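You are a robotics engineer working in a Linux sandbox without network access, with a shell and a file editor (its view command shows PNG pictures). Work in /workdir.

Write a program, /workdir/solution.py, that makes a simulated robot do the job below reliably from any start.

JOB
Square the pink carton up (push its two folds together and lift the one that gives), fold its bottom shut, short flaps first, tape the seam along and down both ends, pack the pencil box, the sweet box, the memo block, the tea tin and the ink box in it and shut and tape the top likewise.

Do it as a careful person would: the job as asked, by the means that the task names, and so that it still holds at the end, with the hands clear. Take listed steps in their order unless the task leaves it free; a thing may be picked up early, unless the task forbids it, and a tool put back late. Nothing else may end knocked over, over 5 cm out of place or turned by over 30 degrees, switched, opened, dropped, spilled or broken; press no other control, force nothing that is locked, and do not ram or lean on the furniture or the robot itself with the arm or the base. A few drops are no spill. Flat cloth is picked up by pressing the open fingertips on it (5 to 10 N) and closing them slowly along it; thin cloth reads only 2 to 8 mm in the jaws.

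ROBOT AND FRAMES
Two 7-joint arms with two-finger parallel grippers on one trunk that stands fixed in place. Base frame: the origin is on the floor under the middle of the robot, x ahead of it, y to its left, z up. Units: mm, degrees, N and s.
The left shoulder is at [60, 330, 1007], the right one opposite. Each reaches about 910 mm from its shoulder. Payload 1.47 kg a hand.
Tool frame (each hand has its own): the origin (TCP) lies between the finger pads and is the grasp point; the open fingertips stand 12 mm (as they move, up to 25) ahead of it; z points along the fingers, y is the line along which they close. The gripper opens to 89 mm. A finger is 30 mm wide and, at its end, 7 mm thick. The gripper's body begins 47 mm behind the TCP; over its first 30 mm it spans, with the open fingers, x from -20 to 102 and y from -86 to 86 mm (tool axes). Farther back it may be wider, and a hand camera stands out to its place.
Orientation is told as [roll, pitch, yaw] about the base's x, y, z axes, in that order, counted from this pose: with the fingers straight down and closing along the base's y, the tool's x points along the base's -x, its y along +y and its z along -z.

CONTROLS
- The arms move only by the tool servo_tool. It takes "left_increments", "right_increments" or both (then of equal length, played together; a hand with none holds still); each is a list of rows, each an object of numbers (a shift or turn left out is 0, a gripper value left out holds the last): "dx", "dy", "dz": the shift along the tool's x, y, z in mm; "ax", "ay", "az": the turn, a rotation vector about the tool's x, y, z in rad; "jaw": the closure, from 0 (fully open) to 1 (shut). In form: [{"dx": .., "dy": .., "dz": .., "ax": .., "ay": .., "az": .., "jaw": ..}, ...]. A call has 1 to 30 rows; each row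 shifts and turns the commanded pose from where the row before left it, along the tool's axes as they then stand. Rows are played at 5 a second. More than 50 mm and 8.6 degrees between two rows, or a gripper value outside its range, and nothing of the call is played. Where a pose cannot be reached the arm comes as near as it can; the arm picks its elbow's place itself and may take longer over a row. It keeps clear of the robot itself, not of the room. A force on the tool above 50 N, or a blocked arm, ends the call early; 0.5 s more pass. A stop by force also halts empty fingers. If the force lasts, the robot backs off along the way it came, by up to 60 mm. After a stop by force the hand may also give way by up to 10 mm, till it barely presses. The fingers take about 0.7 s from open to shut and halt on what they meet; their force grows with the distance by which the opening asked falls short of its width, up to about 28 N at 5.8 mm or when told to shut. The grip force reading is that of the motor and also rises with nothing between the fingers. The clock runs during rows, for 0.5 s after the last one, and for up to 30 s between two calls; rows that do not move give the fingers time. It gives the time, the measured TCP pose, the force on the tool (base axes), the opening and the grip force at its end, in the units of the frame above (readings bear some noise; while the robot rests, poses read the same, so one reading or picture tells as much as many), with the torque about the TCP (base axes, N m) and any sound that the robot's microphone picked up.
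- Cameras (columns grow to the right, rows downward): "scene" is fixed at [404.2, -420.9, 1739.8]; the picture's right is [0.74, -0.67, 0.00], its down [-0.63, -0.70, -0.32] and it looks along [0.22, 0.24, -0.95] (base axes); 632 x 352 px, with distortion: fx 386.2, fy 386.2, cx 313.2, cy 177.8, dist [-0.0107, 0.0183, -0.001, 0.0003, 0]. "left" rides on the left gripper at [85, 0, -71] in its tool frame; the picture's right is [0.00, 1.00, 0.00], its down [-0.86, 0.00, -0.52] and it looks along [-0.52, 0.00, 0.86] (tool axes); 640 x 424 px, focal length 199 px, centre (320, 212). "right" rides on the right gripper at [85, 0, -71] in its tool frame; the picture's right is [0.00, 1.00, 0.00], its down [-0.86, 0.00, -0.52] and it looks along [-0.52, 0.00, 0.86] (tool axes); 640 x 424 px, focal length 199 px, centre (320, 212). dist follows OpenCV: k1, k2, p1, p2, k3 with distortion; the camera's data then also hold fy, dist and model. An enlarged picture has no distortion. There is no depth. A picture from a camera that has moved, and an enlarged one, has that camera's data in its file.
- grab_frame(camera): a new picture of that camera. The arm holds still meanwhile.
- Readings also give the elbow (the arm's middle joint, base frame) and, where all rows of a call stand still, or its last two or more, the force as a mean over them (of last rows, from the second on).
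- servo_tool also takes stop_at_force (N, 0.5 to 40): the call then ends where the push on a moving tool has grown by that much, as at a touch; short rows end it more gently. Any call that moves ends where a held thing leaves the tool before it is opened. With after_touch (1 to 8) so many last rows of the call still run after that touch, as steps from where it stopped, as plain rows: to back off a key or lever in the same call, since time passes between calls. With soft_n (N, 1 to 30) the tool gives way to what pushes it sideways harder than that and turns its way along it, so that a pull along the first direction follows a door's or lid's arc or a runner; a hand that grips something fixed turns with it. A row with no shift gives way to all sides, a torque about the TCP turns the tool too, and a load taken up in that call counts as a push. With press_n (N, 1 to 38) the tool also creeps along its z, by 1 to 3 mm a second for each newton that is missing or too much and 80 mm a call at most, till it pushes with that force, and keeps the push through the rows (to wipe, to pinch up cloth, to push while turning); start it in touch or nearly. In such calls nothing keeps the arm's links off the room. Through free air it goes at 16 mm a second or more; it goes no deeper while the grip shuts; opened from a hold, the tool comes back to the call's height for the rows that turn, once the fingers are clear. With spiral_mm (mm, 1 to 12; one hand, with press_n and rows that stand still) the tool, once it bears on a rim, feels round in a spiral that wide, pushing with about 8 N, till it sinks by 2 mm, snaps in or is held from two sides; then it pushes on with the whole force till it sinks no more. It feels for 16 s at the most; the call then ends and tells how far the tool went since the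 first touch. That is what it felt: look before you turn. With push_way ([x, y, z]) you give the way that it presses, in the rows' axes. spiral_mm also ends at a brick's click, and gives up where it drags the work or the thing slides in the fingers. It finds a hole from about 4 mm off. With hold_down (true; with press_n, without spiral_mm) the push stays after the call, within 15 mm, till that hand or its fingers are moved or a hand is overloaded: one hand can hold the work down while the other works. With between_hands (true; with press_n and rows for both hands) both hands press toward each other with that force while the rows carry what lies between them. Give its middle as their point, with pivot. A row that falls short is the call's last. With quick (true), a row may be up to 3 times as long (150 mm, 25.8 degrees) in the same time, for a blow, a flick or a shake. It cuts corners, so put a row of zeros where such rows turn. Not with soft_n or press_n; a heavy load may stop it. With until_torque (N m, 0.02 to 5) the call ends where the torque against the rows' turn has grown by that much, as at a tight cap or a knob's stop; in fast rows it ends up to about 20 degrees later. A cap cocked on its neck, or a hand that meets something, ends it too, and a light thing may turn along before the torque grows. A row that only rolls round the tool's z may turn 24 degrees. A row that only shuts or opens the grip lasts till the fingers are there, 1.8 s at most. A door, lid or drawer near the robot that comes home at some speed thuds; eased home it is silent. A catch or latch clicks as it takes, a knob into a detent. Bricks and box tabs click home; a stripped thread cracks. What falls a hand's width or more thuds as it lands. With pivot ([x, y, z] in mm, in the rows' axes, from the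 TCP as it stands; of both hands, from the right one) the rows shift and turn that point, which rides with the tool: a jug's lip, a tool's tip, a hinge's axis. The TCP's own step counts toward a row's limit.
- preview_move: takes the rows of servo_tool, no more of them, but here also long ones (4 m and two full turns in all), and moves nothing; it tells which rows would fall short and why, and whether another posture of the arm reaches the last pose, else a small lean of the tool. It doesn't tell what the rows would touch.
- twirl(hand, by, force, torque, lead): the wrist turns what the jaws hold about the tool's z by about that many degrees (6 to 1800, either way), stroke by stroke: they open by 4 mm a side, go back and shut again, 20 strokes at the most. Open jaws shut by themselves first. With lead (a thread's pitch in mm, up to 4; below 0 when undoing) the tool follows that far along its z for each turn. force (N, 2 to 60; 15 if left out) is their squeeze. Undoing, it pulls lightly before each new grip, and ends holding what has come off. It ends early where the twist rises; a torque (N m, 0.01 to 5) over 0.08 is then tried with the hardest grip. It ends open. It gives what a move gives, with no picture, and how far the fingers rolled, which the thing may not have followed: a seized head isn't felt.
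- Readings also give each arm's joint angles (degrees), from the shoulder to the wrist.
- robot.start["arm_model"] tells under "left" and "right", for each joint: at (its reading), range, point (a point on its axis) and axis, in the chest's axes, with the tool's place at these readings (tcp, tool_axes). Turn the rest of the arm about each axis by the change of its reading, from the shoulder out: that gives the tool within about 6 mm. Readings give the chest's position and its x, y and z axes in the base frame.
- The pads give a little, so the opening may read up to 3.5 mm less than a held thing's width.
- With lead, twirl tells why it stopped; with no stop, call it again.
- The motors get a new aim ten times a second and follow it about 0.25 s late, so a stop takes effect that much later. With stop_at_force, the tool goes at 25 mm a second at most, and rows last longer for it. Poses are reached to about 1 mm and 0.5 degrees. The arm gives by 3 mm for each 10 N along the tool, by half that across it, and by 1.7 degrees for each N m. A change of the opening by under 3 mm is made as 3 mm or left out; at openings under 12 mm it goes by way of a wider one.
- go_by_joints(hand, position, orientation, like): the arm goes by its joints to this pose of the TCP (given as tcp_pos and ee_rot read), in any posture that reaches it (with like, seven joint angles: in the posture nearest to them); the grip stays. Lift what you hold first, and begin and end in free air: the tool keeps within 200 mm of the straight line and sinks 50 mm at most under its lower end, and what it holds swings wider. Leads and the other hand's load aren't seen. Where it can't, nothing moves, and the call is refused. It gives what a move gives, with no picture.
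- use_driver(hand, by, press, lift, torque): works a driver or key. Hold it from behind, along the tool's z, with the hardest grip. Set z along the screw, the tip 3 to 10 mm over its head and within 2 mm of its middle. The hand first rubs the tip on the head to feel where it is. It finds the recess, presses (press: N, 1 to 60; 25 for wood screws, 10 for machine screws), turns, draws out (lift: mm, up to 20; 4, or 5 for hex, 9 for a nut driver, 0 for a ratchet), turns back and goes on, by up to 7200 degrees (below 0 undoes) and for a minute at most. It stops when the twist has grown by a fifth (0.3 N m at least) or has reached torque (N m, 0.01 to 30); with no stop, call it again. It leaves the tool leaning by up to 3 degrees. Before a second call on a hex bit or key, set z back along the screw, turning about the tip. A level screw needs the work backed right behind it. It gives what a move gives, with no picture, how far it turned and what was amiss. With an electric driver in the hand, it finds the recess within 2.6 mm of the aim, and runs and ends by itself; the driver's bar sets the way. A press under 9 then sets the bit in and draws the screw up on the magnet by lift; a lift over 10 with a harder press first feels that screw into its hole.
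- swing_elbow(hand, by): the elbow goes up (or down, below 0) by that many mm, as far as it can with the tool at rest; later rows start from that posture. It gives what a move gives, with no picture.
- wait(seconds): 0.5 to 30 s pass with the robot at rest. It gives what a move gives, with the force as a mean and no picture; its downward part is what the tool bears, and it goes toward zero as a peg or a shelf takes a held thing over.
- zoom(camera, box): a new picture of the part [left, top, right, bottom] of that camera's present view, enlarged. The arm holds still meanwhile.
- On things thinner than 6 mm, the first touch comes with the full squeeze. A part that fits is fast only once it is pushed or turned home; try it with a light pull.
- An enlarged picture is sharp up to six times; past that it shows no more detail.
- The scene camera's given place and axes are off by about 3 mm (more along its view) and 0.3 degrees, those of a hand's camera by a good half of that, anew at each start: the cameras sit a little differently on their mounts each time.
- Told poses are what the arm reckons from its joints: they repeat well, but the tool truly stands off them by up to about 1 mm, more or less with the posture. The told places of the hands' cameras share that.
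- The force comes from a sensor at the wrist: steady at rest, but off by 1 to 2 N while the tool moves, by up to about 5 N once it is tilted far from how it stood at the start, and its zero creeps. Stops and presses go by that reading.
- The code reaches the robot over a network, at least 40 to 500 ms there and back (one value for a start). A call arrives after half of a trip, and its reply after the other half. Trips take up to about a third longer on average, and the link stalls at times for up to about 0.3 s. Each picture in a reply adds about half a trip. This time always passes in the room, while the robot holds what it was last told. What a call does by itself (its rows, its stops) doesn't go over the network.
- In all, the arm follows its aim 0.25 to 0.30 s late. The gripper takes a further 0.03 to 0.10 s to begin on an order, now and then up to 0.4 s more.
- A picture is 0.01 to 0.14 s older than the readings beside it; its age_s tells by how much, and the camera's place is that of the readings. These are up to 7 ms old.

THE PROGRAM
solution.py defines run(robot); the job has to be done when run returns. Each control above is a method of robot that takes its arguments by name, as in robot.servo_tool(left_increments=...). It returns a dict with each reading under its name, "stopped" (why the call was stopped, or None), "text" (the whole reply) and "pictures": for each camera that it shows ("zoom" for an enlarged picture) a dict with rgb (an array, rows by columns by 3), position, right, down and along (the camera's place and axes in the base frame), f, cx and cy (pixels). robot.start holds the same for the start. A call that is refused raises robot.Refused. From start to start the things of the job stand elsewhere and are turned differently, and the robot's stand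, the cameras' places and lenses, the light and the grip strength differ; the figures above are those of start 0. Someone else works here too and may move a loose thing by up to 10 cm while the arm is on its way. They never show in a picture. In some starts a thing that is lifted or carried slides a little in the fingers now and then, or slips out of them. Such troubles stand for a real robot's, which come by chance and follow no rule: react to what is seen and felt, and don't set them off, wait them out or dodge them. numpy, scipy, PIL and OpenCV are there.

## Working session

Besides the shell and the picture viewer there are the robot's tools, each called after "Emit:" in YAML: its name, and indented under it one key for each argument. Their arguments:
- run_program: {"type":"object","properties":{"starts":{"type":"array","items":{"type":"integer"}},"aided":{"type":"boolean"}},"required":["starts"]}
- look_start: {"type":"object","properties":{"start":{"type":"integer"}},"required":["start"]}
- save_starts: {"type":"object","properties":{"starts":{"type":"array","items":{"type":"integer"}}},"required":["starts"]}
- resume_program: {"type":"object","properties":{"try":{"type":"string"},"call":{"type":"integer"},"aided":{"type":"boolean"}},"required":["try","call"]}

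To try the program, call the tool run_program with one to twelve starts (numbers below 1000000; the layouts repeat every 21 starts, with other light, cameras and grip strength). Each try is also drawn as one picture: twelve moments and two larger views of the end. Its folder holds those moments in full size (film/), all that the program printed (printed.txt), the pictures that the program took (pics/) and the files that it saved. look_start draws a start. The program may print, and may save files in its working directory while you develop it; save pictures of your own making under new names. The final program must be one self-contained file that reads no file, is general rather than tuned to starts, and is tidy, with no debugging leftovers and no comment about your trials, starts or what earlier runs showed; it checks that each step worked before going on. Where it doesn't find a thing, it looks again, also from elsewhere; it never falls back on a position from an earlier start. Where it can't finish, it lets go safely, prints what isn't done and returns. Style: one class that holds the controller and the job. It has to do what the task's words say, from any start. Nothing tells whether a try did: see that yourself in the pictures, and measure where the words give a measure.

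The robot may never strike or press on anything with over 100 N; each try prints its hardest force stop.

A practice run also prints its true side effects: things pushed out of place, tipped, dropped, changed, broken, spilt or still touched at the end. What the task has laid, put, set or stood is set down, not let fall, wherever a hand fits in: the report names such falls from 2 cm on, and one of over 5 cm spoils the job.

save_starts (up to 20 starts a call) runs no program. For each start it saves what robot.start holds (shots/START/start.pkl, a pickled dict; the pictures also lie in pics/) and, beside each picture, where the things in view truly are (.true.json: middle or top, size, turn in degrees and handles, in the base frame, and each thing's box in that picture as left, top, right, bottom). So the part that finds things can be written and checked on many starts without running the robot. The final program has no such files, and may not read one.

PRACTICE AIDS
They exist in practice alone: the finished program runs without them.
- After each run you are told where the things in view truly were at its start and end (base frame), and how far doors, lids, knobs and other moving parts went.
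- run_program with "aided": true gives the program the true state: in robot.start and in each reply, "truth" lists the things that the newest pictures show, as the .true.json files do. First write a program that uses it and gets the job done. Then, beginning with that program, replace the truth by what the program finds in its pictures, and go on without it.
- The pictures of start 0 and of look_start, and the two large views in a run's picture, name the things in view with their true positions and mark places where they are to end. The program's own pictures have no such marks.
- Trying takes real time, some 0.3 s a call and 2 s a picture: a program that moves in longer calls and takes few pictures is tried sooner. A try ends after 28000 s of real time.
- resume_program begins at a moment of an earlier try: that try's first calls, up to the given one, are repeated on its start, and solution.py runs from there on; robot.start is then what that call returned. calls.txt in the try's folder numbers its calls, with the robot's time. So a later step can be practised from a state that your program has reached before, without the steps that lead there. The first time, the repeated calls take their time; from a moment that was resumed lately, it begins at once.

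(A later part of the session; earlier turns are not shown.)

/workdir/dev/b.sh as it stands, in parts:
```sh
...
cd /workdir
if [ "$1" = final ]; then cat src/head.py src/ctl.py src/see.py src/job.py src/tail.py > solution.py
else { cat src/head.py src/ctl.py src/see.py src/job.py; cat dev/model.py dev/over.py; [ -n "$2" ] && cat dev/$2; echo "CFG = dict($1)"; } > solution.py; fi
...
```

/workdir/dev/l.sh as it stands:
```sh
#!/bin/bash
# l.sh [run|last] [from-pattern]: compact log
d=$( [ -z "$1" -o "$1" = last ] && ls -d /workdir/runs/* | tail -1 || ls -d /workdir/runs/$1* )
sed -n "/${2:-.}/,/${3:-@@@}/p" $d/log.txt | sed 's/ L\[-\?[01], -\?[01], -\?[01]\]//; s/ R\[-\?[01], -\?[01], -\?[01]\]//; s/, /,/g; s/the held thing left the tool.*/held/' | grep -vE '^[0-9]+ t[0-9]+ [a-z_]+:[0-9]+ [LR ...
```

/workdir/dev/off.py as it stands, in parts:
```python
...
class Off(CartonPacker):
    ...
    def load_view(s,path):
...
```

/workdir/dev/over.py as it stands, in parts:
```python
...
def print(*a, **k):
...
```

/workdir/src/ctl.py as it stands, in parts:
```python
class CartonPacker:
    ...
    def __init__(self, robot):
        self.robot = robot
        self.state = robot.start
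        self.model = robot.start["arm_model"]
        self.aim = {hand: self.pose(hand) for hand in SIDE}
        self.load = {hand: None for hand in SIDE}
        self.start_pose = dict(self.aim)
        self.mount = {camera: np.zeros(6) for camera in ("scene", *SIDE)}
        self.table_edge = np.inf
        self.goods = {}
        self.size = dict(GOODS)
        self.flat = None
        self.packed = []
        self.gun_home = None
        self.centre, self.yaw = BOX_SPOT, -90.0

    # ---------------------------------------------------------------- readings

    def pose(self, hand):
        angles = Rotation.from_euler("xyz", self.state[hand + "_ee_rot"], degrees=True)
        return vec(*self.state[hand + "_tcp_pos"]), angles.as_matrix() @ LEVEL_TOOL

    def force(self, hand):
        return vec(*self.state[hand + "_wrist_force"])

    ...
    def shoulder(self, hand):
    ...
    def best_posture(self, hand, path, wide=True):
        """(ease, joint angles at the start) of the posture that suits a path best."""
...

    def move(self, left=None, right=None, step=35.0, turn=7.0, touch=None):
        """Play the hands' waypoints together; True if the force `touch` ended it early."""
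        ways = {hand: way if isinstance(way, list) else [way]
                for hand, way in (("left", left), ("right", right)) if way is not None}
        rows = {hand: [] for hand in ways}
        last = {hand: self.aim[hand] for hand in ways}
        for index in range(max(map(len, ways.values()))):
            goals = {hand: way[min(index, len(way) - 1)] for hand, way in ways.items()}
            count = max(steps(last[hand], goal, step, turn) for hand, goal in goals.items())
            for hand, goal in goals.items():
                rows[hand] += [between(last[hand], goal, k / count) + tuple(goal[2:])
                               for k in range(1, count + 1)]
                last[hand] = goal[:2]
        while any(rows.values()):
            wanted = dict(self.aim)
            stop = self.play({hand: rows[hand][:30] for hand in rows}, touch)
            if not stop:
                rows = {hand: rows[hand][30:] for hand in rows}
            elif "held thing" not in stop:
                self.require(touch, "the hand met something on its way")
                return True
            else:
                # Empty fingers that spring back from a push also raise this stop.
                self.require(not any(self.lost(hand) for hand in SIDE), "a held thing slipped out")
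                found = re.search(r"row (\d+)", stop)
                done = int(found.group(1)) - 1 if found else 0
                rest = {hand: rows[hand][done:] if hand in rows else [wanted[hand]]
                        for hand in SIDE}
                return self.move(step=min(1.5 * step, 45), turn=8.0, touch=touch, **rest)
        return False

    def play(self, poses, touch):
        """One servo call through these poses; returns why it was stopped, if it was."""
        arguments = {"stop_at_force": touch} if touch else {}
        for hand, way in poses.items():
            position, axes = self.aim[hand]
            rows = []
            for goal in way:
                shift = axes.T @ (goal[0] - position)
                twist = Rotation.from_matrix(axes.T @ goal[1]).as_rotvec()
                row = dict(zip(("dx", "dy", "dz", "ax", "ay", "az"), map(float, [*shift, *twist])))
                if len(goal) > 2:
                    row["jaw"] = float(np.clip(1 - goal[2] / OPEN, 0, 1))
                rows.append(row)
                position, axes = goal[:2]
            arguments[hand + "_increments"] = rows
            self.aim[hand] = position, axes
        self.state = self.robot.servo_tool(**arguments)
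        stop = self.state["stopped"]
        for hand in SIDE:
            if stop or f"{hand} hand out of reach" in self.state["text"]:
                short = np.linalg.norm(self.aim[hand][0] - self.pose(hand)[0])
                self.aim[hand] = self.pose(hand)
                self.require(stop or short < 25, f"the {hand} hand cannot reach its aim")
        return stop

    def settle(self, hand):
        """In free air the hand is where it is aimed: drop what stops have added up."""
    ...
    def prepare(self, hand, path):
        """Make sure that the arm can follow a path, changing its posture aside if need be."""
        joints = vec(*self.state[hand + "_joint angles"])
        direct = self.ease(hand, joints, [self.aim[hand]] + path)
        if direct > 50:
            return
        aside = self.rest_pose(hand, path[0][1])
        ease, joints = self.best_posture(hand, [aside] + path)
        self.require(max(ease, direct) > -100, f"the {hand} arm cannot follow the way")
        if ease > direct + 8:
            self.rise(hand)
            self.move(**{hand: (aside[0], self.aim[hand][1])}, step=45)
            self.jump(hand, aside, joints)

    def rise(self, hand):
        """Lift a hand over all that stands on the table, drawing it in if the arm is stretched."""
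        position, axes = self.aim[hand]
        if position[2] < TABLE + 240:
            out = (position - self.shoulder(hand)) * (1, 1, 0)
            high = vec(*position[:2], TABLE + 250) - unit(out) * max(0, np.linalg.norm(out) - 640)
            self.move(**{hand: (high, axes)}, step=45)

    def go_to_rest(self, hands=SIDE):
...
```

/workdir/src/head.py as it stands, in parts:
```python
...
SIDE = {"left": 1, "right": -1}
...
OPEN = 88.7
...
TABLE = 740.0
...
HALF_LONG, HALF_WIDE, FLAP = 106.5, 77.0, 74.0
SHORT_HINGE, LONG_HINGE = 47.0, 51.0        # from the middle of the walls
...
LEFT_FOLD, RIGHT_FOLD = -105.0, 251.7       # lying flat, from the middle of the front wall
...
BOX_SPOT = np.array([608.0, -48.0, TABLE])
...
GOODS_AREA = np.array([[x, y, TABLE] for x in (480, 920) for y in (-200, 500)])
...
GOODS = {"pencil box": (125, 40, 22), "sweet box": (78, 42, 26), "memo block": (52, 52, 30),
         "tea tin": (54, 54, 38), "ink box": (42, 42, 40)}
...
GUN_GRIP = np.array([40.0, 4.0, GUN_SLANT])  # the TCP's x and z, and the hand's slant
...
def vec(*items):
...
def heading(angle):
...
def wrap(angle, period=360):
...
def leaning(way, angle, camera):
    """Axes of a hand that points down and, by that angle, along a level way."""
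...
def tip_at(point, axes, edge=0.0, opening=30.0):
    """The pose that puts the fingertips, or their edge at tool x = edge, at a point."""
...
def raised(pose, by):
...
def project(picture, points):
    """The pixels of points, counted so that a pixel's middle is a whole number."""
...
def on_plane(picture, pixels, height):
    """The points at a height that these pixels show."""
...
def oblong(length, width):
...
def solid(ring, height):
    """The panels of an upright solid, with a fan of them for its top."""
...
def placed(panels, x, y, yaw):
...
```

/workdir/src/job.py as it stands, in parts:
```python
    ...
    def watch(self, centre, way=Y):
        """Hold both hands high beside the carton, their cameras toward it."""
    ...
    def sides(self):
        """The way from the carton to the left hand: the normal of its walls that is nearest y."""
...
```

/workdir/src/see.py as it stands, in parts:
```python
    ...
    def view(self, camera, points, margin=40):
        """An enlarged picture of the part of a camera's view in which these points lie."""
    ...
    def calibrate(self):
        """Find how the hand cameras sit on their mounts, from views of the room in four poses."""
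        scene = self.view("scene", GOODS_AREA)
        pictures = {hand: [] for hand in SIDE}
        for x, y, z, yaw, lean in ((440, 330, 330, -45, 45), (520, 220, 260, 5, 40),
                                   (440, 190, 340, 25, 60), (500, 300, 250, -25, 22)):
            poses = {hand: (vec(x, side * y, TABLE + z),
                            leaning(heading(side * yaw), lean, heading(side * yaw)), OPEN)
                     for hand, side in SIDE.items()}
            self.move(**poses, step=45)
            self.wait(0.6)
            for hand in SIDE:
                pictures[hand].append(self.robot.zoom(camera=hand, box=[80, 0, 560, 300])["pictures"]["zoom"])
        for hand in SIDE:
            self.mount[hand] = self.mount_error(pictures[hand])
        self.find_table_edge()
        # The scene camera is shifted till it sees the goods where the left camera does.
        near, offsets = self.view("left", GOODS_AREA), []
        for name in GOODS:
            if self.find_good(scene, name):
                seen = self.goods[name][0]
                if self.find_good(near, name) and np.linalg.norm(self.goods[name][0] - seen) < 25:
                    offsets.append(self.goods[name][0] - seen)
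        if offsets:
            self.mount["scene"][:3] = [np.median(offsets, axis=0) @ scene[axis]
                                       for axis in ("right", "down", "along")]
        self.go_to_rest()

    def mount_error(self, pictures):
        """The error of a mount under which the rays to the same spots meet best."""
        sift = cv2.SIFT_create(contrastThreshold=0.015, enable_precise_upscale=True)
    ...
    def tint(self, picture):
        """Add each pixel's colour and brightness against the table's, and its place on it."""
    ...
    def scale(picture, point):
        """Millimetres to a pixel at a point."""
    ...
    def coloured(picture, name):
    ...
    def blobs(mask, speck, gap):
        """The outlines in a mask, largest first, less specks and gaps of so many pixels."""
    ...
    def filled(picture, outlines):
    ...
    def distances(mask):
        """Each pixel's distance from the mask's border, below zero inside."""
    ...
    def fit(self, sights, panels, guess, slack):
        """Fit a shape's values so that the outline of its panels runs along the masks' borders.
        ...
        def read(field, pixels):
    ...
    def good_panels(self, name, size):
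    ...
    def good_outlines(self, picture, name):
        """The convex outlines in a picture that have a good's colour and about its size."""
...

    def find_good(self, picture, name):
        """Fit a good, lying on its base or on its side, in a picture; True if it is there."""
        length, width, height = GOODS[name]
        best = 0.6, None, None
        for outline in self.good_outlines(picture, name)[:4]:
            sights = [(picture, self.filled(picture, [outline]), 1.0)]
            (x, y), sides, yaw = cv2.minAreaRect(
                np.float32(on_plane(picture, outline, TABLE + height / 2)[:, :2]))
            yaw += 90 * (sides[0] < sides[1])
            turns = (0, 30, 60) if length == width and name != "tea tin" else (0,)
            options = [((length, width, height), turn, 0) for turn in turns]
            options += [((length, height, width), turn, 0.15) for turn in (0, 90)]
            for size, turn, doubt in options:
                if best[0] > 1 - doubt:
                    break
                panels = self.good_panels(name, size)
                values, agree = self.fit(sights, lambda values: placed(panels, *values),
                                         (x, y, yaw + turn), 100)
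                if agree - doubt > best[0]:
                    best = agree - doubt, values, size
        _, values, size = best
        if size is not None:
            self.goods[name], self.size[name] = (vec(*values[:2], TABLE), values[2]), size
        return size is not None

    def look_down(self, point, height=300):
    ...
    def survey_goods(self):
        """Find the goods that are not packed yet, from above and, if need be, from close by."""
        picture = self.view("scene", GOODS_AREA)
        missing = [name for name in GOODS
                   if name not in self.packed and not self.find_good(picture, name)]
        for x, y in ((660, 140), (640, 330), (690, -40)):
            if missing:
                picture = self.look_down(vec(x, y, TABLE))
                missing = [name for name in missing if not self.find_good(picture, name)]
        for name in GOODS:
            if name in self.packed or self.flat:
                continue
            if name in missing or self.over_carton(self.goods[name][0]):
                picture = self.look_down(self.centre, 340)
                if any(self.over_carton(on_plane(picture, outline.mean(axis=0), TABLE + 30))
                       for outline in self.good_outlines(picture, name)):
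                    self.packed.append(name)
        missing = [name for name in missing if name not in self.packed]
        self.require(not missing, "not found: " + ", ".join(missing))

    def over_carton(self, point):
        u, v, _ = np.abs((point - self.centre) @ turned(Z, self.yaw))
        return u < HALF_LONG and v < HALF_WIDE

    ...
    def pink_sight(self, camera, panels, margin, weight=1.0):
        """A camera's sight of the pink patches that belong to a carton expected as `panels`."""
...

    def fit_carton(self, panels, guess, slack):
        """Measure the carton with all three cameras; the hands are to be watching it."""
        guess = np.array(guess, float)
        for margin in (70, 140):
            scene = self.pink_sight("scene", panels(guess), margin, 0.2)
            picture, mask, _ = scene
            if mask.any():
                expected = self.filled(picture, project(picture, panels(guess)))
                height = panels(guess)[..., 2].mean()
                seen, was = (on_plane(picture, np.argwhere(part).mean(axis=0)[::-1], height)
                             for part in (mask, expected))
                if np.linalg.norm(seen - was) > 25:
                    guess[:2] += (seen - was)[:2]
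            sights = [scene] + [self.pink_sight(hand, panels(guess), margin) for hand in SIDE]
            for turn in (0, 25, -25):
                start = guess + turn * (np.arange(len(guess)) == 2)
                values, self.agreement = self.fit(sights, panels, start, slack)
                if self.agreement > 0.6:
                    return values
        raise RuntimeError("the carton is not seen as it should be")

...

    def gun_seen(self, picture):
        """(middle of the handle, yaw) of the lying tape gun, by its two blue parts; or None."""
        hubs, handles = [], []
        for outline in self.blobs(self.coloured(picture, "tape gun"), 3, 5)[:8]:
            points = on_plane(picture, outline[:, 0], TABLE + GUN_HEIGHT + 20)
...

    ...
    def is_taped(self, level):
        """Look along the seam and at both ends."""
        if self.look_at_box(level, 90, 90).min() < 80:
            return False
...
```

```bash
cd /workdir && sed -i 's#ls -d /workdir/runs/$1\* )#ls -d /workdir/runs/$1* | head -1 )#' dev/l.sh && cat > dev/t1.py <<'EOF'
exec(open('/workdir/dev/off.py').read())
d=Off()
print(d.model['left']['range'])
for hand in ('left',):
  for tilt in (0,15,28,42,56,68,78):
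    o=[]
    for dist in range(700,1001,25):
        out=heading(-20); c=d.shoulder(hand)+dist*out
        start=tip_at(c+22*Z,leaning(out,tilt,out),-16)
        e=d.best_posture(hand,[raised(start,60),start,(start[0]-60*out,start[1])],wide=False)[0]
        o.append(f"{dist}:{max(e,-199):.0f}")
    print(tilt,*o)
EOF
python3 dev/t1.py; W=200 dev/l.sh 042_start9 "STAGE 1" "STAGE 2" | grep -E "^  >|drag" | cut -c1-190; W=200 dev/l.sh 042_start1 "STAGE 1" "STAGE 3" | grep -E "survey|drag|flat" | cut -c1-100
```

```text
[[-175.0, 175.0], [-116.0, 118.0], [-175.0, 175.0], [-3.0, 181.0], [-175.0, 175.0], [-95.0, 178.0], [-175.0, 175.0]]
0 700:49 725:-199 750:-199 775:-199 800:-199 825:-199 850:-199 875:-199 900:-199 925:-199 950:-199 975:-199 1000:-199
15 700:63 725:64 750:64 775:17 800:-199 825:-199 850:-199 875:-199 900:-199 925:-199 950:-199 975:-199 1000:-199
28 700:40 725:43 750:46 775:50 800:54 825:44 850:-199 875:-199 900:-199 925:-199 950:-199 975:-199 1000:-199
42 700:41 725:38 750:35 775:35 800:35 825:35 850:37 875:-106 900:-199 925:-199 950:-199 975:-199 1000:-199
56 700:65 725:63 750:60 775:59 800:53 825:48 850:43 875:37 900:-112 925:-199 950:-199 975:-199 1000:-199
68 700:61 725:65 750:65 775:65 800:65 825:65 850:61 875:54 900:-111 925:-199 950:-199 975:-199 1000:-199
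78 700:47 725:51 750:55 775:59 800:63 825:65 850:63 875:35 900:-120 925:-199 950:-199 975:-199 1000:-199
  > v006_find_flat_s [626,-196] -75 e[-1,0]-0.2
  > v007_survey_goods_s edge 398.0 pen[843,57]316!side e[-5,-1]-11 swe[639,166]41 e[1,3]-1 mem[804,-51]252 e[-4,0]2 tea[553,34]166 e[-1,2]-0 ink[630,27]12 e[0,2]-3
  > v008_sight_good_l tea[553,33]161 e[-1,1]-0 
  > v009_sight_good_l swe[636,163]41 e[-2,0]-1 
  > v010_sight_good_l ink[628,25]105 e[-2,0]0 
  > v011_sight_good_l pen[850,58]147 e[2,0]-0 
  > v013_look_down_l edge 398.0 pen[843,57]316!side e[-5,-1]-11 swe[551,358]180 e[2,5]0 mem[805,-50]165 e[-3,1]5 tea[715,269]47 e[0,1]-0 ink[560,271]178 e[1,3]-2
  > v014_sight_good_l mem[809,-50]160 e[1,1]0 
  > v015_sight_good_l pen[850,58]147 e[2,0]-0 
  > v017_look_down_l edge 398.0 pen[849,58]146 e[1,0]-1 swe[551,358]179 e[2,5]-1 mem[630,356]93 e[2,1]3 tea[715,269]54 e[0,1]-0 ink[561,271]88 e[2,3]-2
  > v018_sight_good_l pen[850,59]147 e[2,1]0 
  > v006_find_flat_s [716,-227] -103 e[1,-5]0.7
  > v007_survey_goods_s edge 398.0 pen[793,20]109 e[2,-1]0 swe[642,127]162 e[0,0]1 mem[681,-35]45 e[
  > v009_survey_goods_s edge 398.0 pen[793,20]109 e[2,-1]0 swe[642,128]162 e[0,1]1 mem[681,-35]45 e[
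  > v015_find_flat_s [717,-227] -104 e[2,-5]0.4
87 t188 drag:999 R w60/89 STOP row 10 (right hand): 
88 t192 drag:1001 R R[1,-2,4] w60/89
  > v016_find_flat_s [651,-68] -95 e[1,-4]0.9
98 t214 drag:999 R w89/89 STOP row 9 (right hand): 
99 t216 drag:1001 R R[1,-2,4] w89/89
  > v020_find_flat_s [637,-46] -91 e[2,-4]0.3
```

```bash
cd /workdir && W=130 dev/l.sh 041_start5 "STAGE 1" "Traceback" | sed 's/ e\[[-0-9,]*\]-\?[0-9]*//g' | cut -c1-130; W=130 dev/l.sh 042_start5 "STAGE 1" "STAGE 2" | sed 's/ e\[[-0-9,]*\]-\?[0-9]*//g' | grep -E "sight|survey"| cut -c1-130; W=130 dev/l.sh 041_start2 "STAGE 1" "STAGE 9" | sed 's/ e\[[-0-9,]*\]-\?[0-9]*//g' | grep -E "sight_good|survey|STAGE 7"| cut -c1-130
```

```text
== STAGE 1 move the goods aside after call 23  centre [608,-48,740] yaw -90
  > v006_survey_goods_s edge 450.0 swe[896,174]48 mem[644,25]-0 tea[587,112]86 ink[686,220]55
  > v007_sight_good_l tea[588,110]106 
31 t51 set_down:926 L w53/89 STOP row 5 (left hand): 
  > v008_sight_good_l ink[685,214]145 
40 t67 set_down:926 L w41/89 STOP row 5 (left hand): 
  > v009_sight_good_l pen[824,70]158 
  > v010_survey_goods_s edge 450.0 swe[897,175]48 mem[644,25]-0 tea[759,407]45 ink[540,406]90
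54 t92 drag:948 L L[0,0,2] w22/89 STOP row 8 (left hand): 
55 t95 drag:951 L L[1,-1,4] w22/89
  > v011_survey_goods_s edge 450.0 swe[794,194]50 mem[644,25]-0 tea[759,407]45 ink[540,406]90
  > v012_sight_good_l swe[790,190]49 
66 t115 set_down:926 L w39/89 STOP row 5 (left hand): 
t call last):
  File "solution.py",line 1678,in run
    step()
  File "solution.py",line 998,in clear_table
    self.pull_nearer(name)
  File "solution.py",line 963,in pull_nearer
    self.drag(hand,tip_at(top,axes,-16),tip_at(goal,axes,-16),22)
  File "solution.py",line 946,in drag
    self.prepare(hand,[raised(start,120),start,goal,raised(goal,120)])
  File "solution.py",line 389,in prepare
    self.require(max(ease,direct) > -100,f"the {hand} arm cannot follow the way")
  File "solution.py",line 220,in require
    raise RuntimeError(trouble)
RuntimeError: the right arm cannot follow the way
  !! FAILED RuntimeError('the right arm cannot follow the way')
  > 13fail front[663,-132,742] yaw-98 tilt0 in[619,-125,818] tube2 B[l0 f0 b0] T[l0 f0 b0] 
  > v007_survey_goods_s edge 450.0 pen[825,71]158 swe[897,173]48 mem[644,24]-0 tea[588,111]85
  > v008_sight_good_l tea[588,109]107 
  > v009_sight_good_l ink[686,217]55 
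  > v010_sight_good_l mem[646,22]92 
  > v011_sight_good_l pen[823,69]158 
  > v012_survey_goods_s edge 450.0 pen[729,407]-0 swe[780,181]49 mem[624,408]92 tea[715,322]40
  > v013_sight_good_l swe[777,177]49 
  > v006_survey_goods_s edge 500.0 swe[531,187]7 mem[823,80]11 tea[704,295]16 ink[801,277]64 p
  > v007_sight_good_l swe[530,186]8 
  > v008_sight_good_l tea[704,294]120 
  > v009_sight_good_l pen[842,186]15 
  > v010_sight_good_l ink[800,277]156 
  > v011_sight_good_l mem[824,80]12 
== STAGE 7 pack the goods after call 257  centre [598,-30,740] yaw 0
  > v055_sight_good_l swe[611,455]-0 
  > v056_sight_good_l mem[691,455]90 
  > v057_survey_goods_s edge 500.0 mem[666,387]66 tea[757,453]87 ink[536,455]88 pen[859,456]-0
  > v058_sight_good_l mem[666,387]68 
  > v059_sight_good_l tea[757,454]116 
  > v060_sight_good_l ink[535,455]180 
  > v061_sight_good_l pen[860,455]0 
  > v062_sight_good_l pen[641,456]180 
```

```bash
cd /workdir && W=150 dev/l.sh 042_start1 "STAGE 1" "v009" | cut -c1-190; cat > dev/t2.py <<'EOF'
exec(open('/workdir/dev/off.py').read())
ims=[]
for path in sys.argv[1:]:
    f=glob.glob(f'/workdir/runs/{path}*.png')[0]
    d=Off(); v=d.load_view(f); d.table_edge=v['edge']; p=d.tint(v['pic'])
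    im=p['rgb'][...,::-1].copy()
    for name in GOODS:
        for o in d.good_outlines(p,name): cv2.polylines(im,[o.astype(np.int32)],True,(0,0,255),1)
        if d.find_good(p,name):
            c,y=d.goods[name]
            for q in project(p,placed(d.good_panels(name,d.size[name]),c[0],c[1],y))[:4 if name!='tea tin' else 0]: cv2.polylines(im,[np.int32(q)],True,(0,255,0),1)
        else: print('missing',name)
    ims.append(cv2.resize(im,(int(im.shape[1]*560/im.shape[0]),560)))
cv2.imwrite('/workdir/m.png',np.hstack(ims))
EOF
python3 dev/t2.py 042_start9/v012 042_start1/v008
```

```text
== STAGE 1 move the goods aside after call 23  centre [608,-48,740] yaw -90
  > v006_find_flat_s [716,-227] -103 e[1,-5]0.7
  > v007_survey_goods_s edge 398.0 pen[793,20]109 e[2,-1]0 swe[642,127]162 e[0,0]1 mem[681,-35]45 e[1,-1]-1 tea[549,-9]3 e[1,-1]0 ink[730,160]52 e[-1,
  > v008_sight_good_l tea[548,-8]105 e[0,0]0 
  > v009_survey_goods_s edge 398.0 pen[793,20]109 e[2,-1]0 swe[642,128]162 e[0,1]1 mem[681,-35]45 e[1,-1]-1 tea[564,45]92 e[0,-1]0 ink[730,160]53 e[-1
missing tea tin
missing pencil box
missing sweet box
missing memo block
missing ink box
```

View /workdir/m.png

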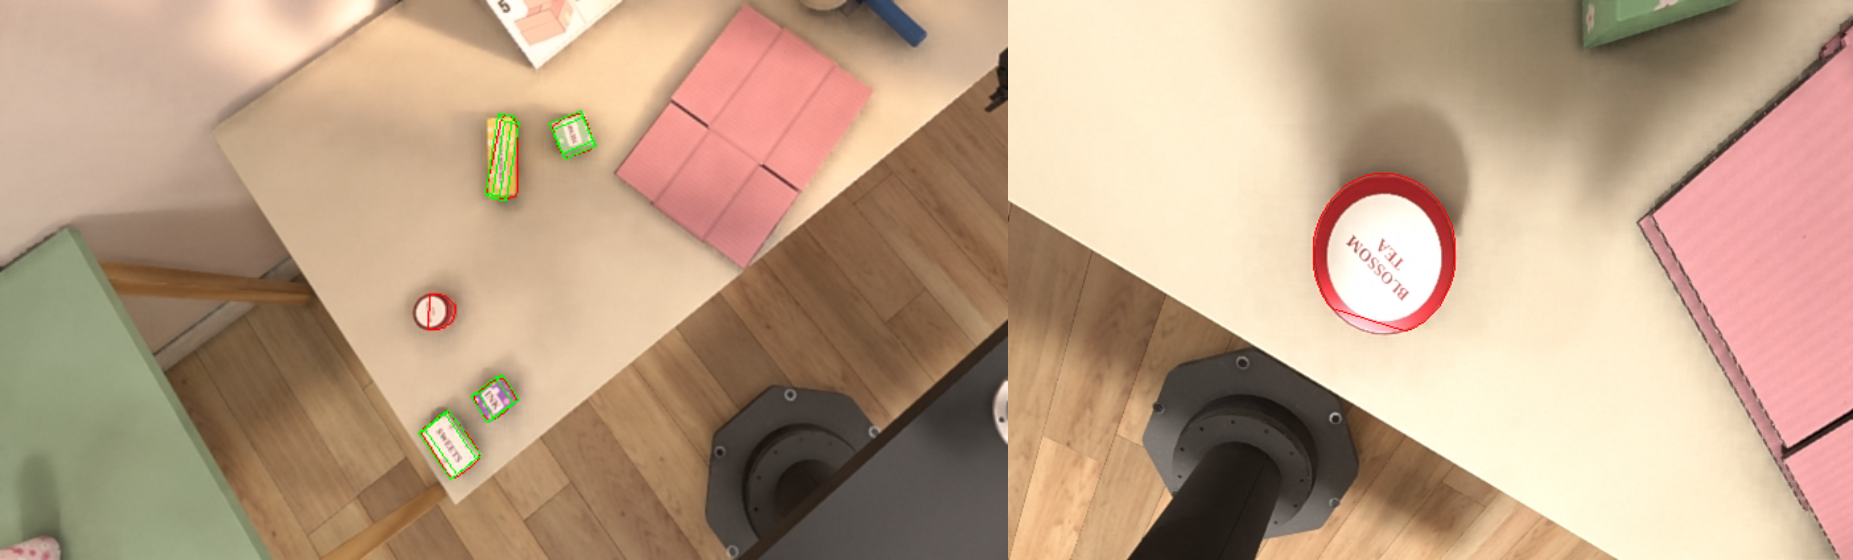

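```bash
cd /workdir && W=170 dev/l.sh 041_start2 "STAGE 3" | grep -E "sight_box|STAGE|fold_|swing|splay|roll_over" | sed 's/_sight_box_r//; s/tube[0-9]* //' | cut -c1-150; cat dev/vb.py
```

```text
== STAGE 3 stand it bottom up after call 105  centre [633,-33,740] yaw -83
111 t265 roll_over:1151 LR L[-2,8,2] R[0,-7,0] w53/53
112 t272 roll_over:1154 LR L[-1,8,1] R[0,-8,-1] w54/54
113 t273 roll_over:1154 LR L[-1,8,5] R[0,-10,0] w54/54
== STAGE 4 fold the bottom shut after call 115  centre [608,-48,740] yaw -90
  > v024 [612,-47] -90 [-2,1,-1,0] e[0,1]0.2 B[l0 r0 f0 b0] T[l0 r-0 f0 b0]  q0.85
121 t292 fold_short_flaps:1202 LR L[0,-2,3] R[0,2,3] w18/18
122 t300 fold_short_flaps:1204 w L[0,-1,3] R[0,2,3] w18/18
  > v027 [612,-41] -89 [90,0,90,1] e[-1,3]0.7 B[l85 r88 f0 b0] T[l0 r-0 f0 b0]  q0.98
  > v030 [611,-46] -18 [90,1,90,-2] e[3,2]-2.9 B[l85 r88 f-0 b0] T[l0 r-0 f0 b1]  q0.86
139 t335 fold_long_flaps:1218 LR L[1,4,7] R[-4,-4,11] w44/44
140 t340 fold_long_flaps:1220 w L[1,4,7] R[-4,-4,11] w44/44
== STAGE 5 tape the bottom after call 141  centre [611,-46,740] yaw -18
  > v033 [614,-42] -18 [90,52,90,53] e[1,0]-1.1 B[l87 r88 f52 b52] T[l0 r-0 f0 b1]  q0.95
  > v042 [616,-42] -17 [90,86,90,87] e[0,1]-0.2 B[l90 r90 f90 b90] T[l0 r-0 f0 b1]  q0.91
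== STAGE 6 turn it upright after call 232  centre [616,-42,740] yaw -17
  > v048 [616,-43] -17 [90,89,90,86] e[0,1]-0.1 B[l90 r90 f90 b90] T[l0 r-0 f0 b1]  q0.88
244 t567 roll_over:1151 LR L[2,8,1] R[-4,-8,2] w53/54
245 t574 roll_over:1154 LR L[-2,10,0] R[1,-10,-1] w54/52
246 t575 roll_over:1154 LR L[-2,10,2] R[0,-8,3] w54/52
252 t595 roll_over:1151 LR L[1,11,0] R[-1,-10,0] w54/53
253 t602 roll_over:1154 LR L[0,10,0] R[-1,-10,0] w54/53
254 t603 roll_over:1154 LR L[-1,11,5] R[0,-9,5] w54/53
255 t604 roll_over:1156 LR w53/52 STOP row 4 (left hand): held
== STAGE 7 pack the goods after call 257  centre [598,-30,740] yaw 0
  > v051 [599,-29] 0 [0,1,1,0] e[1,1]-0.3 B[l90 r90 f90 b90] T[l0 r0 f0 b1]  q0.84
263 t623 splay_long_flaps:1231 LR L[0,-3,2] R[-1,4,4] w44/44
264 t630 splay_long_flaps:1233 w L[0,-3,2] R[-1,4,3] w44/44
  > v054 [597,-34] -1 [0,-6,0,-8] e[1,1]-1.3 B[l90 r90 f90 b90] T[l0 r0 f-42 b-44]  q0.83
== STAGE 8 fold the top shut after call 349  centre [597,-34,740] yaw -1
  > v065 [596,-34] -1 [0,-44,0,-41] e[0,1]0.2 B[l90 r90 f90 b90] T[l0 r0 f-42 b-44]  q0.89
359 t849 swing_to:1252 R R[-2,0,1] w89/4
  > v068 [606,-48] -90 [0,-43,-1,-42] e[0,1]0.2 B[l90 r90 f90 b90] T[l0 r0 f-42 b-44]  q0.93
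369 t872 fold_short_flaps:1202 LR L[1,-3,2] R[-1,2,4] w18/18
370 t880 fold_short_flaps:1204 w L[1,-3,2] R[-1,2,3] w18/18
  > v071 [607,-47] -89 [90,-43,90,-42] e[0,2]0.5 B[l90 r90 f90 b90] T[l87 r86 f-42 b-44]  q0.95
  > v074 [609,-47] -16 [90,-45,90,-43] e[1,0]-0.7 B[l90 r90 f90 b90] T[l87 r86 f-42 b-44]  q0.96
389 t925 fold_long_flaps:1218 LR L[-1,2,6] R[-3,-1,7] w44/45
390 t930 fold_long_flaps:1220 w L[-1,2,6] R[-3,-1,7] w44/45
== STAGE 9 tape the top after call 391  centre [609,-47,740] yaw -16
  > v077 [609,-46] -16 [90,53,90,54] e[0,0]-0.3 B[l90 r90 f90 b90] T[l87 r87 f52 b51]  q0.96
  > v085 [609,-45] -16 [90,90,90,89] e[0,1]-0.3 B[l90 r90 f90 b90] T[l87 r87 f52 b51]  q0.79
  > v089 [610,-45] -16 [90,52,90,52] e[0,1]-0.1 B[l90 r90 f90 b90] T[l87 r87 f52 b51]  q0.96
  > v098 [611,-46] -16 [90,89,90,89] e[0,1]0.2 B[l90 r90 f90 b90] T[l90 r90 f90 b90]  q0.91
# vb.py run first-tag-number : redo a carton fit offline and draw it
import sys;sys.path.insert(0,'/workdir/dev')
from off import *
def redo(d,k,o=None,draw=False):
    o=o or Off();fs=[glob.glob(f'{d}/v{k+i:03d}_*.png')[0] for i in range(3)];D=[o.load_view(f) for f in fs]
    o.pics={{'s':'scene','l':'left','r':'right'}[f[-5]]:x['pic'] for f,x in zip(fs,D)};x=D[0];a=x['args'];T=D[2]['truth']
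    o.centre,o.yaw,o.table_edge=x['centre'],x['yaw'],x['edge'];t=T['pink carton'];front=vec(*t['centre'][:2],TABLE)
    rec={};fit=o.fit
    def spy(sights,panels,guess,slack):
        r=fit(sights,panels,guess,slack);rec.update(s=sights,p=panels(r[0]),q=r[1],v=r[0]);return r
    o.fit=spy;t0=time.time()
    try:
        if 'tube' in fs[0]: o.sight_tube(a['middle'],a['yaw'],a['angle'])
        else: o.sight_box(a['level'],a['short'],a['long'])
        ok=''
    except RuntimeError: ok='FAIL'
    del o.fit;v=rec['v']
    if 'tube' in fs[0]: err=v-vec(*front[:2],t['yaw'],T['pink carton left wall']['now'])
    else:
        yaw=x['yaw']+wrap(t['yaw']-x['yaw'],180);n=heading(yaw+90);sk=T['pink carton left wall']['now']
        c=front+HALF_WIDE*n*np.sign(n@(x['centre']-front))+heading(t['yaw'])*75*cos(sk)
        end='bottom' if a['level']>100 else 'top'
        err=np.r_[v[:3]-vec(*c[:2],yaw),v[3:],[T.get(f'pink carton {w} {end} flap',{'now':-99})['now'] for w in('front','back')]]
    ims=[]
    if draw:
        for p,m,_ in rec['s']:
            im=p['rgb'][...,::-1].copy();cv2.drawContours(im,cv2.findContours(m,cv2.RETR_LIST,cv2.CHAIN_APPROX_NONE)[0],-1,(0,255,0),1)
            for q in project(p,rec['p']): cv2.polylines(im,[np.int32(q*8)],True,(255,0,0),1,cv2.LINE_AA,3)
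            kk=min(500/im.shape[1],380/im.shape[0]);im=cv2.resize(im,None,fx=kk,fy=kk,interpolation=cv2.INTER_AREA);ims.append(cv2.copyMakeBorder(im,0,380-im.shape[0],0,500-im.shape[1],0))
    return err,rec['q'],ok,ims,time.time()-t0,os.path.basename(fs[0])[:-6]
def firsts(d): return [int(os.path.basename(f)[1:4]) for f in sorted(glob.glob(d+'/v*_sight_[tb][uo][bx]*_s.png'))]
if __name__=='__main__':
    d=glob.glob('/workdir/runs/'+sys.argv[1]+'*')[0];rows=[];want=[int(a) for a in sys.argv[2:]]
    for k in firsts(d):
        if want and k not in want and os.environ.get('ONLY'): continue
        err,q,ok,ims,dt,name=redo(d,k,draw=k in want);print(name,np.round(err[:3],1),r0(err[3:]),f'q{q:.2f}',ok,f'{dt:.1f}s')
        if ims: rows.append(np.hstack(ims))
    if rows: cv2.imwrite('/workdir/m.png',np.vstack(rows))
```

```bash
cd /workdir && python3 - <<'EOF'
s=open('dev/vb.py').read()
s=s.replace("T=D[2]['truth']","T=D[2]['truth'];a.setdefault('short',0)")
open('dev/vb.py','w').write(s)
EOF
ls runs/041_start2/ | grep -E "v05[2-4].*png|v08[3-6].*png"; ONLY=1 python3 dev/vb.py 041_start2 52 83
```

```text
v052_sight_box_s.png
v053_sight_box_l.png
v054_sight_box_r.png
v083_sight_box_s.png
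v084_sight_box_l.png
v085_sight_box_r.png
v086_is_taped_l.png
v052_sight_box [ 0.2  1.1 -1.3] [0, -6, 0, -8, -42, -44] q0.83  0.5s
v083_sight_box [-0.4  0.9 -0.3] [90, 90, 90, 89, 52, 51] q0.79  0.4s
```

View /workdir/m.png

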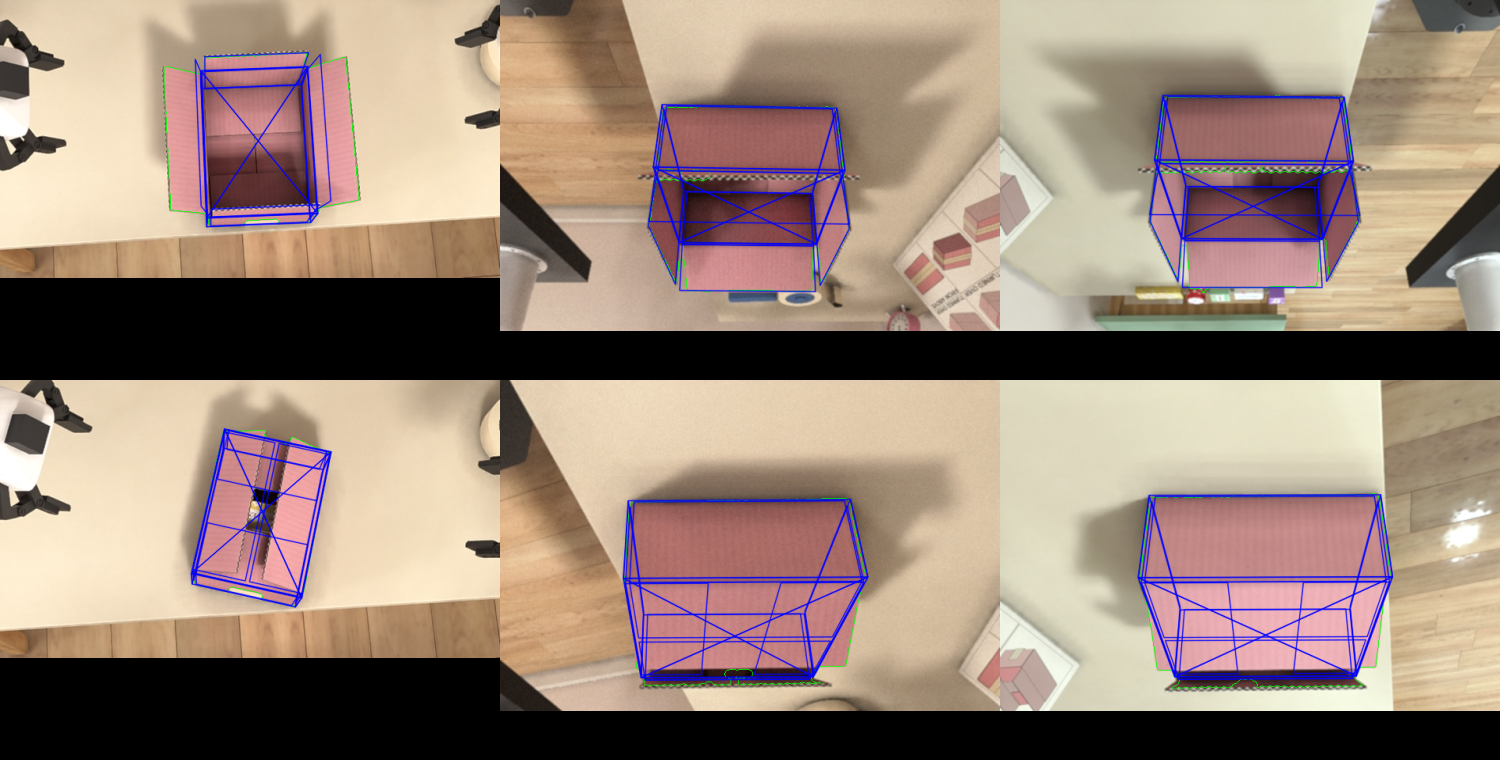

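```bash
cd /workdir && rm -rf dev/src_042 && cp -r src dev/src_042 && python3 - <<'EOF'
def sub(s, old, new, count=1):
    assert s.count(old) >= 1, old
    return s.replace(old, new, count)
def cut(s, a, b, new):
    i = s.index(a); j = s.index(b, i) if b else len(s)
    return s[:i] + new + s[j:]

p='src/ctl.py'; s=open(p).read()
s=cut(s,'        self.table_edge = np.inf','    # ---------------------------------------------------------------- readings','''        self.attempt = 0
        self.table_edge = np.inf
        # The goods: place and yaw, size as they lie, and the left hand's grasp.
        self.goods, self.size, self.grasp = {}, dict(GOODS), None
        self.packed = []
        # The carton: its middle (lying, that of the front wall), yaw, and how far it is open.
        self.centre, self.yaw, self.angle = BOX_SPOT, -90.0, 0.0
        self.shape, self.look_again = None, None
        # The tape gun: where it was taken from, and how it sits in the right hand.
        self.gun_home = None
        self.grip, self.grip_error = GUN_GRIP, np.zeros(3)
        self.gun_tare, self.drift = None, np.zeros(3)

''')
s=sub(s,'''    def move(self, left=None, right=None, step=35.0, turn=7.0, touch=None):
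        """Play the hands' waypoints together; True if the force `touch` ended it early."""''','''    def move(self, left=None, right=None, step=35.0, turn=7.0, touch=None, slack=25.0):
        """Play the hands' waypoints together; True if the force `touch` ended it early."""''')
s=sub(s,"for hand in rows}, touch)","for hand in rows}, touch, slack)")
s=sub(s,"return self.move(step=min(1.5 * step, 45), turn=8.0, touch=touch, **rest)","return self.move(step=min(1.5 * step, 45), turn=8, touch=touch, slack=slack, **rest)")
s=sub(s,"def play(self, poses, touch):","def play(self, poses, touch, slack):")
s=sub(s,"stop or short < 25,","stop or short < slack,")
s=sub(s,"(aside[0], self.aim[hand][1])}, step=45)","(aside[0], self.aim[hand][1])}, step=45, slack=200)")
s=sub(s,"self.move(**{hand: (high, axes)}, step=45)","self.move(**{hand: (high, axes)}, step=45, slack=80)")
open(p,'w').write(s)

p='src/see.py'; s=open(p).read()
s=sub(s,'''    def find_good(self, picture, name):
        """Fit a good, lying on its base or on its side, in a picture; True if it is there."""''','''    def find_good(self, picture, name, rough=False):
        """Fit a good, lying on its base or on its side, in a picture; True if it is there.

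        A `rough` picture only overrules what is known if the good has clearly moved.
        """''')
s=sub(s,'''        if size is not None:
            self.goods[name], self.size[name] = (vec(*values[:2], TABLE), values[2]), size
        return size is not None
''','''        if size is None:
            return False
        centre = vec(*values[:2], TABLE)
        if not (rough and name in self.goods and np.linalg.norm(centre - self.goods[name][0]) < 12):
            self.goods[name], self.size[name] = (centre, values[2]), size
        return True
''')
s=sub(s,'''        self.go_to_rest()

    def mount_error''','''        self.goods.clear()
        self.go_to_rest()

    def mount_error''')
s=sub(s,'''        picture = self.view("scene", GOODS_AREA)
        missing = [name for name in GOODS
                   if name not in self.packed and not self.find_good(picture, name)]''','''        self.go_to_rest()
        picture = self.view("scene", GOODS_AREA)
        missing = [name for name in GOODS
                   if name not in self.packed and not self.find_good(picture, name, rough=True)]''')
s=sub(s,"if name in self.packed or self.flat:","if name in self.packed or self.is_flat():")
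s=sub(s,'''    def over_carton(self, point):''','''    def is_flat(self):
        return self.angle < 18

    def over_carton(self, point):''')
s=cut(s,'    def fit_carton(','    def gun_seen(','''    def watch(self, way=Y):
        """Hold both hands high beside the carton, their cameras toward it."""
        poses = {}
        centre = np.clip(self.centre, vec(520, -130, TABLE), vec(660, 60, TABLE))
        for hand, side in SIDE.items():
            out = side * way
            position = np.minimum(centre + 250 * out + 370 * Z, vec(610, np.inf, np.inf))
            poses[hand] = position, leaning(-out, 38, out), OPEN
            self.prepare(hand, [poses[hand][:2]])
        self.move(**poses, step=45)
        for hand in SIDE:
            self.settle(hand)

    def fit_carton(self, panels, angles=(), slack=60):
        """Measure the carton's place and yaw with all three cameras; gives its angles and the sights."""
        guess = vec(*self.centre[:2], self.yaw, *angles)
        for margin in (70, 140):
            picture, mask, _ = scene = self.pink_sight("scene", panels(*guess), margin, 0.2)
            if mask.any():
                expected = self.filled(picture, project(picture, panels(*guess)))
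                height = panels(*guess)[..., 2].mean()
                seen, was = (on_plane(picture, np.argwhere(part).mean(axis=0)[::-1], height)
                             for part in (mask, expected))
                if np.linalg.norm(seen - was) > 25:
                    guess[:2] += (seen - was)[:2]
            sights = [scene] + [self.pink_sight(hand, panels(*guess), margin) for hand in SIDE]
            for turn in (0, 25, -25):
                start = guess + turn * (np.arange(len(guess)) == 2)
                values, agree = self.fit(sights, lambda values: panels(*values), start, slack)
                if agree > 0.6:
                    self.centre, self.yaw = vec(*values[:2], TABLE), values[2]
                    self.shape = panels(*values)
                    return values[3:], sights
        raise RuntimeError("the carton is not seen as it should be")

    def still_there(self):
        """Whether nothing of the carton shows outside of where it was last seen."""
        picture, mask, _ = self.pink_sight("scene", self.shape, 110)
        pixel = self.scale(picture, self.shape.mean(axis=(0, 1)))
        outside = self.distances(self.filled(picture, project(picture, self.shape))) * pixel > 15
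        return (mask & outside).sum() * pixel ** 2 < 700

    def find_flat(self):
        """Find the middle of the flat carton's front wall, and its yaw."""
        area = vec(680, -150, TABLE) + oblong(460, 900)
        for camera in ("scene", "right", "left"):
            if camera == "right":
                self.watch()
            picture = self.view(camera, area)
            for outline in self.blobs(self.coloured(picture, "carton"), 3, 5)[:3]:
                points = on_plane(picture, outline[:, 0], TABLE + 6)
                (x, y), sides, yaw = cv2.minAreaRect(np.float32(points[:, :2]))
                if abs(max(sides) - 357) < 35 and abs(min(sides) - 250) < 35:
                    self.yaw = wrap(yaw + 90 * (sides[0] > sides[1]), 180) - 90
                    self.centre = vec(x, y, TABLE) - heading(self.yaw) * (LEFT_FOLD + RIGHT_FOLD) / 2
                    return
        raise RuntimeError("the flat carton was not found")

    def look_at_tube(self, angle):
        """Measure the lying carton, which is open by about that angle."""
        self.watch()
        (self.angle,), _ = self.fit_carton(self.tube_panels, [angle])
        self.look_again = partial(self.look_at_tube, self.angle)

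    def look_at_end(self):
        """Measure the carton that stands on one end, its open top toward the robot."""
        panels = solid(oblong(2 * LONG_HINGE + FLAP, 2 * HALF_WIDE + 2) - FLAP / 2 * X, 2 * HALF_LONG + 2)
        self.watch()
        self.fit_carton(partial(placed, panels))
        self.look_again = self.look_at_end

    def look_at_box(self, level, short, long):
        """Measure the standing carton, whose upper flaps should be at these angles.

        Gives the angles that suit the pictures best, in turn from the far flap.
        """
        self.watch(self.sides())
        panels = partial(self.box_panels, level)
        angles, sights = self.fit_carton(panels, (short, long) * 2, vec(60, 60, 30, 4, 4, 4, 4))

        def shape(flap, angle):
            return panels(*self.centre[:2], self.yaw, *angles[:flap], angle, *angles[flap + 1:])

        def misfit(flap, angle):
            return 4 * abs(angle - angles[flap]) + sum(
                (self.filled(picture, project(picture, shape(flap, angle))) != mask).sum()
                * self.scale(picture, self.centre + level * Z) ** 2 for picture, mask, _ in sights)

        for flap in (1, 3, 0, 2):
            angles[flap] = min([angles[flap], *range(-70, 91, 8)], key=partial(misfit, flap))
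        self.shape = shape(0, angles[0])
        self.look_again = partial(self.look_at_box, level, short, long)
        return angles

''')
s=sub(s,'''        if self.look_at_box(level, 90, 90).min() < 80:''','''        if self.look_at_box(level, 90, 90)[1::2].min() < 75:''')
open(p,'w').write(s)
EOF
grep -n "def gun_seen" src/see.py
```

```text
432:    def gun_seen(self, picture):
```

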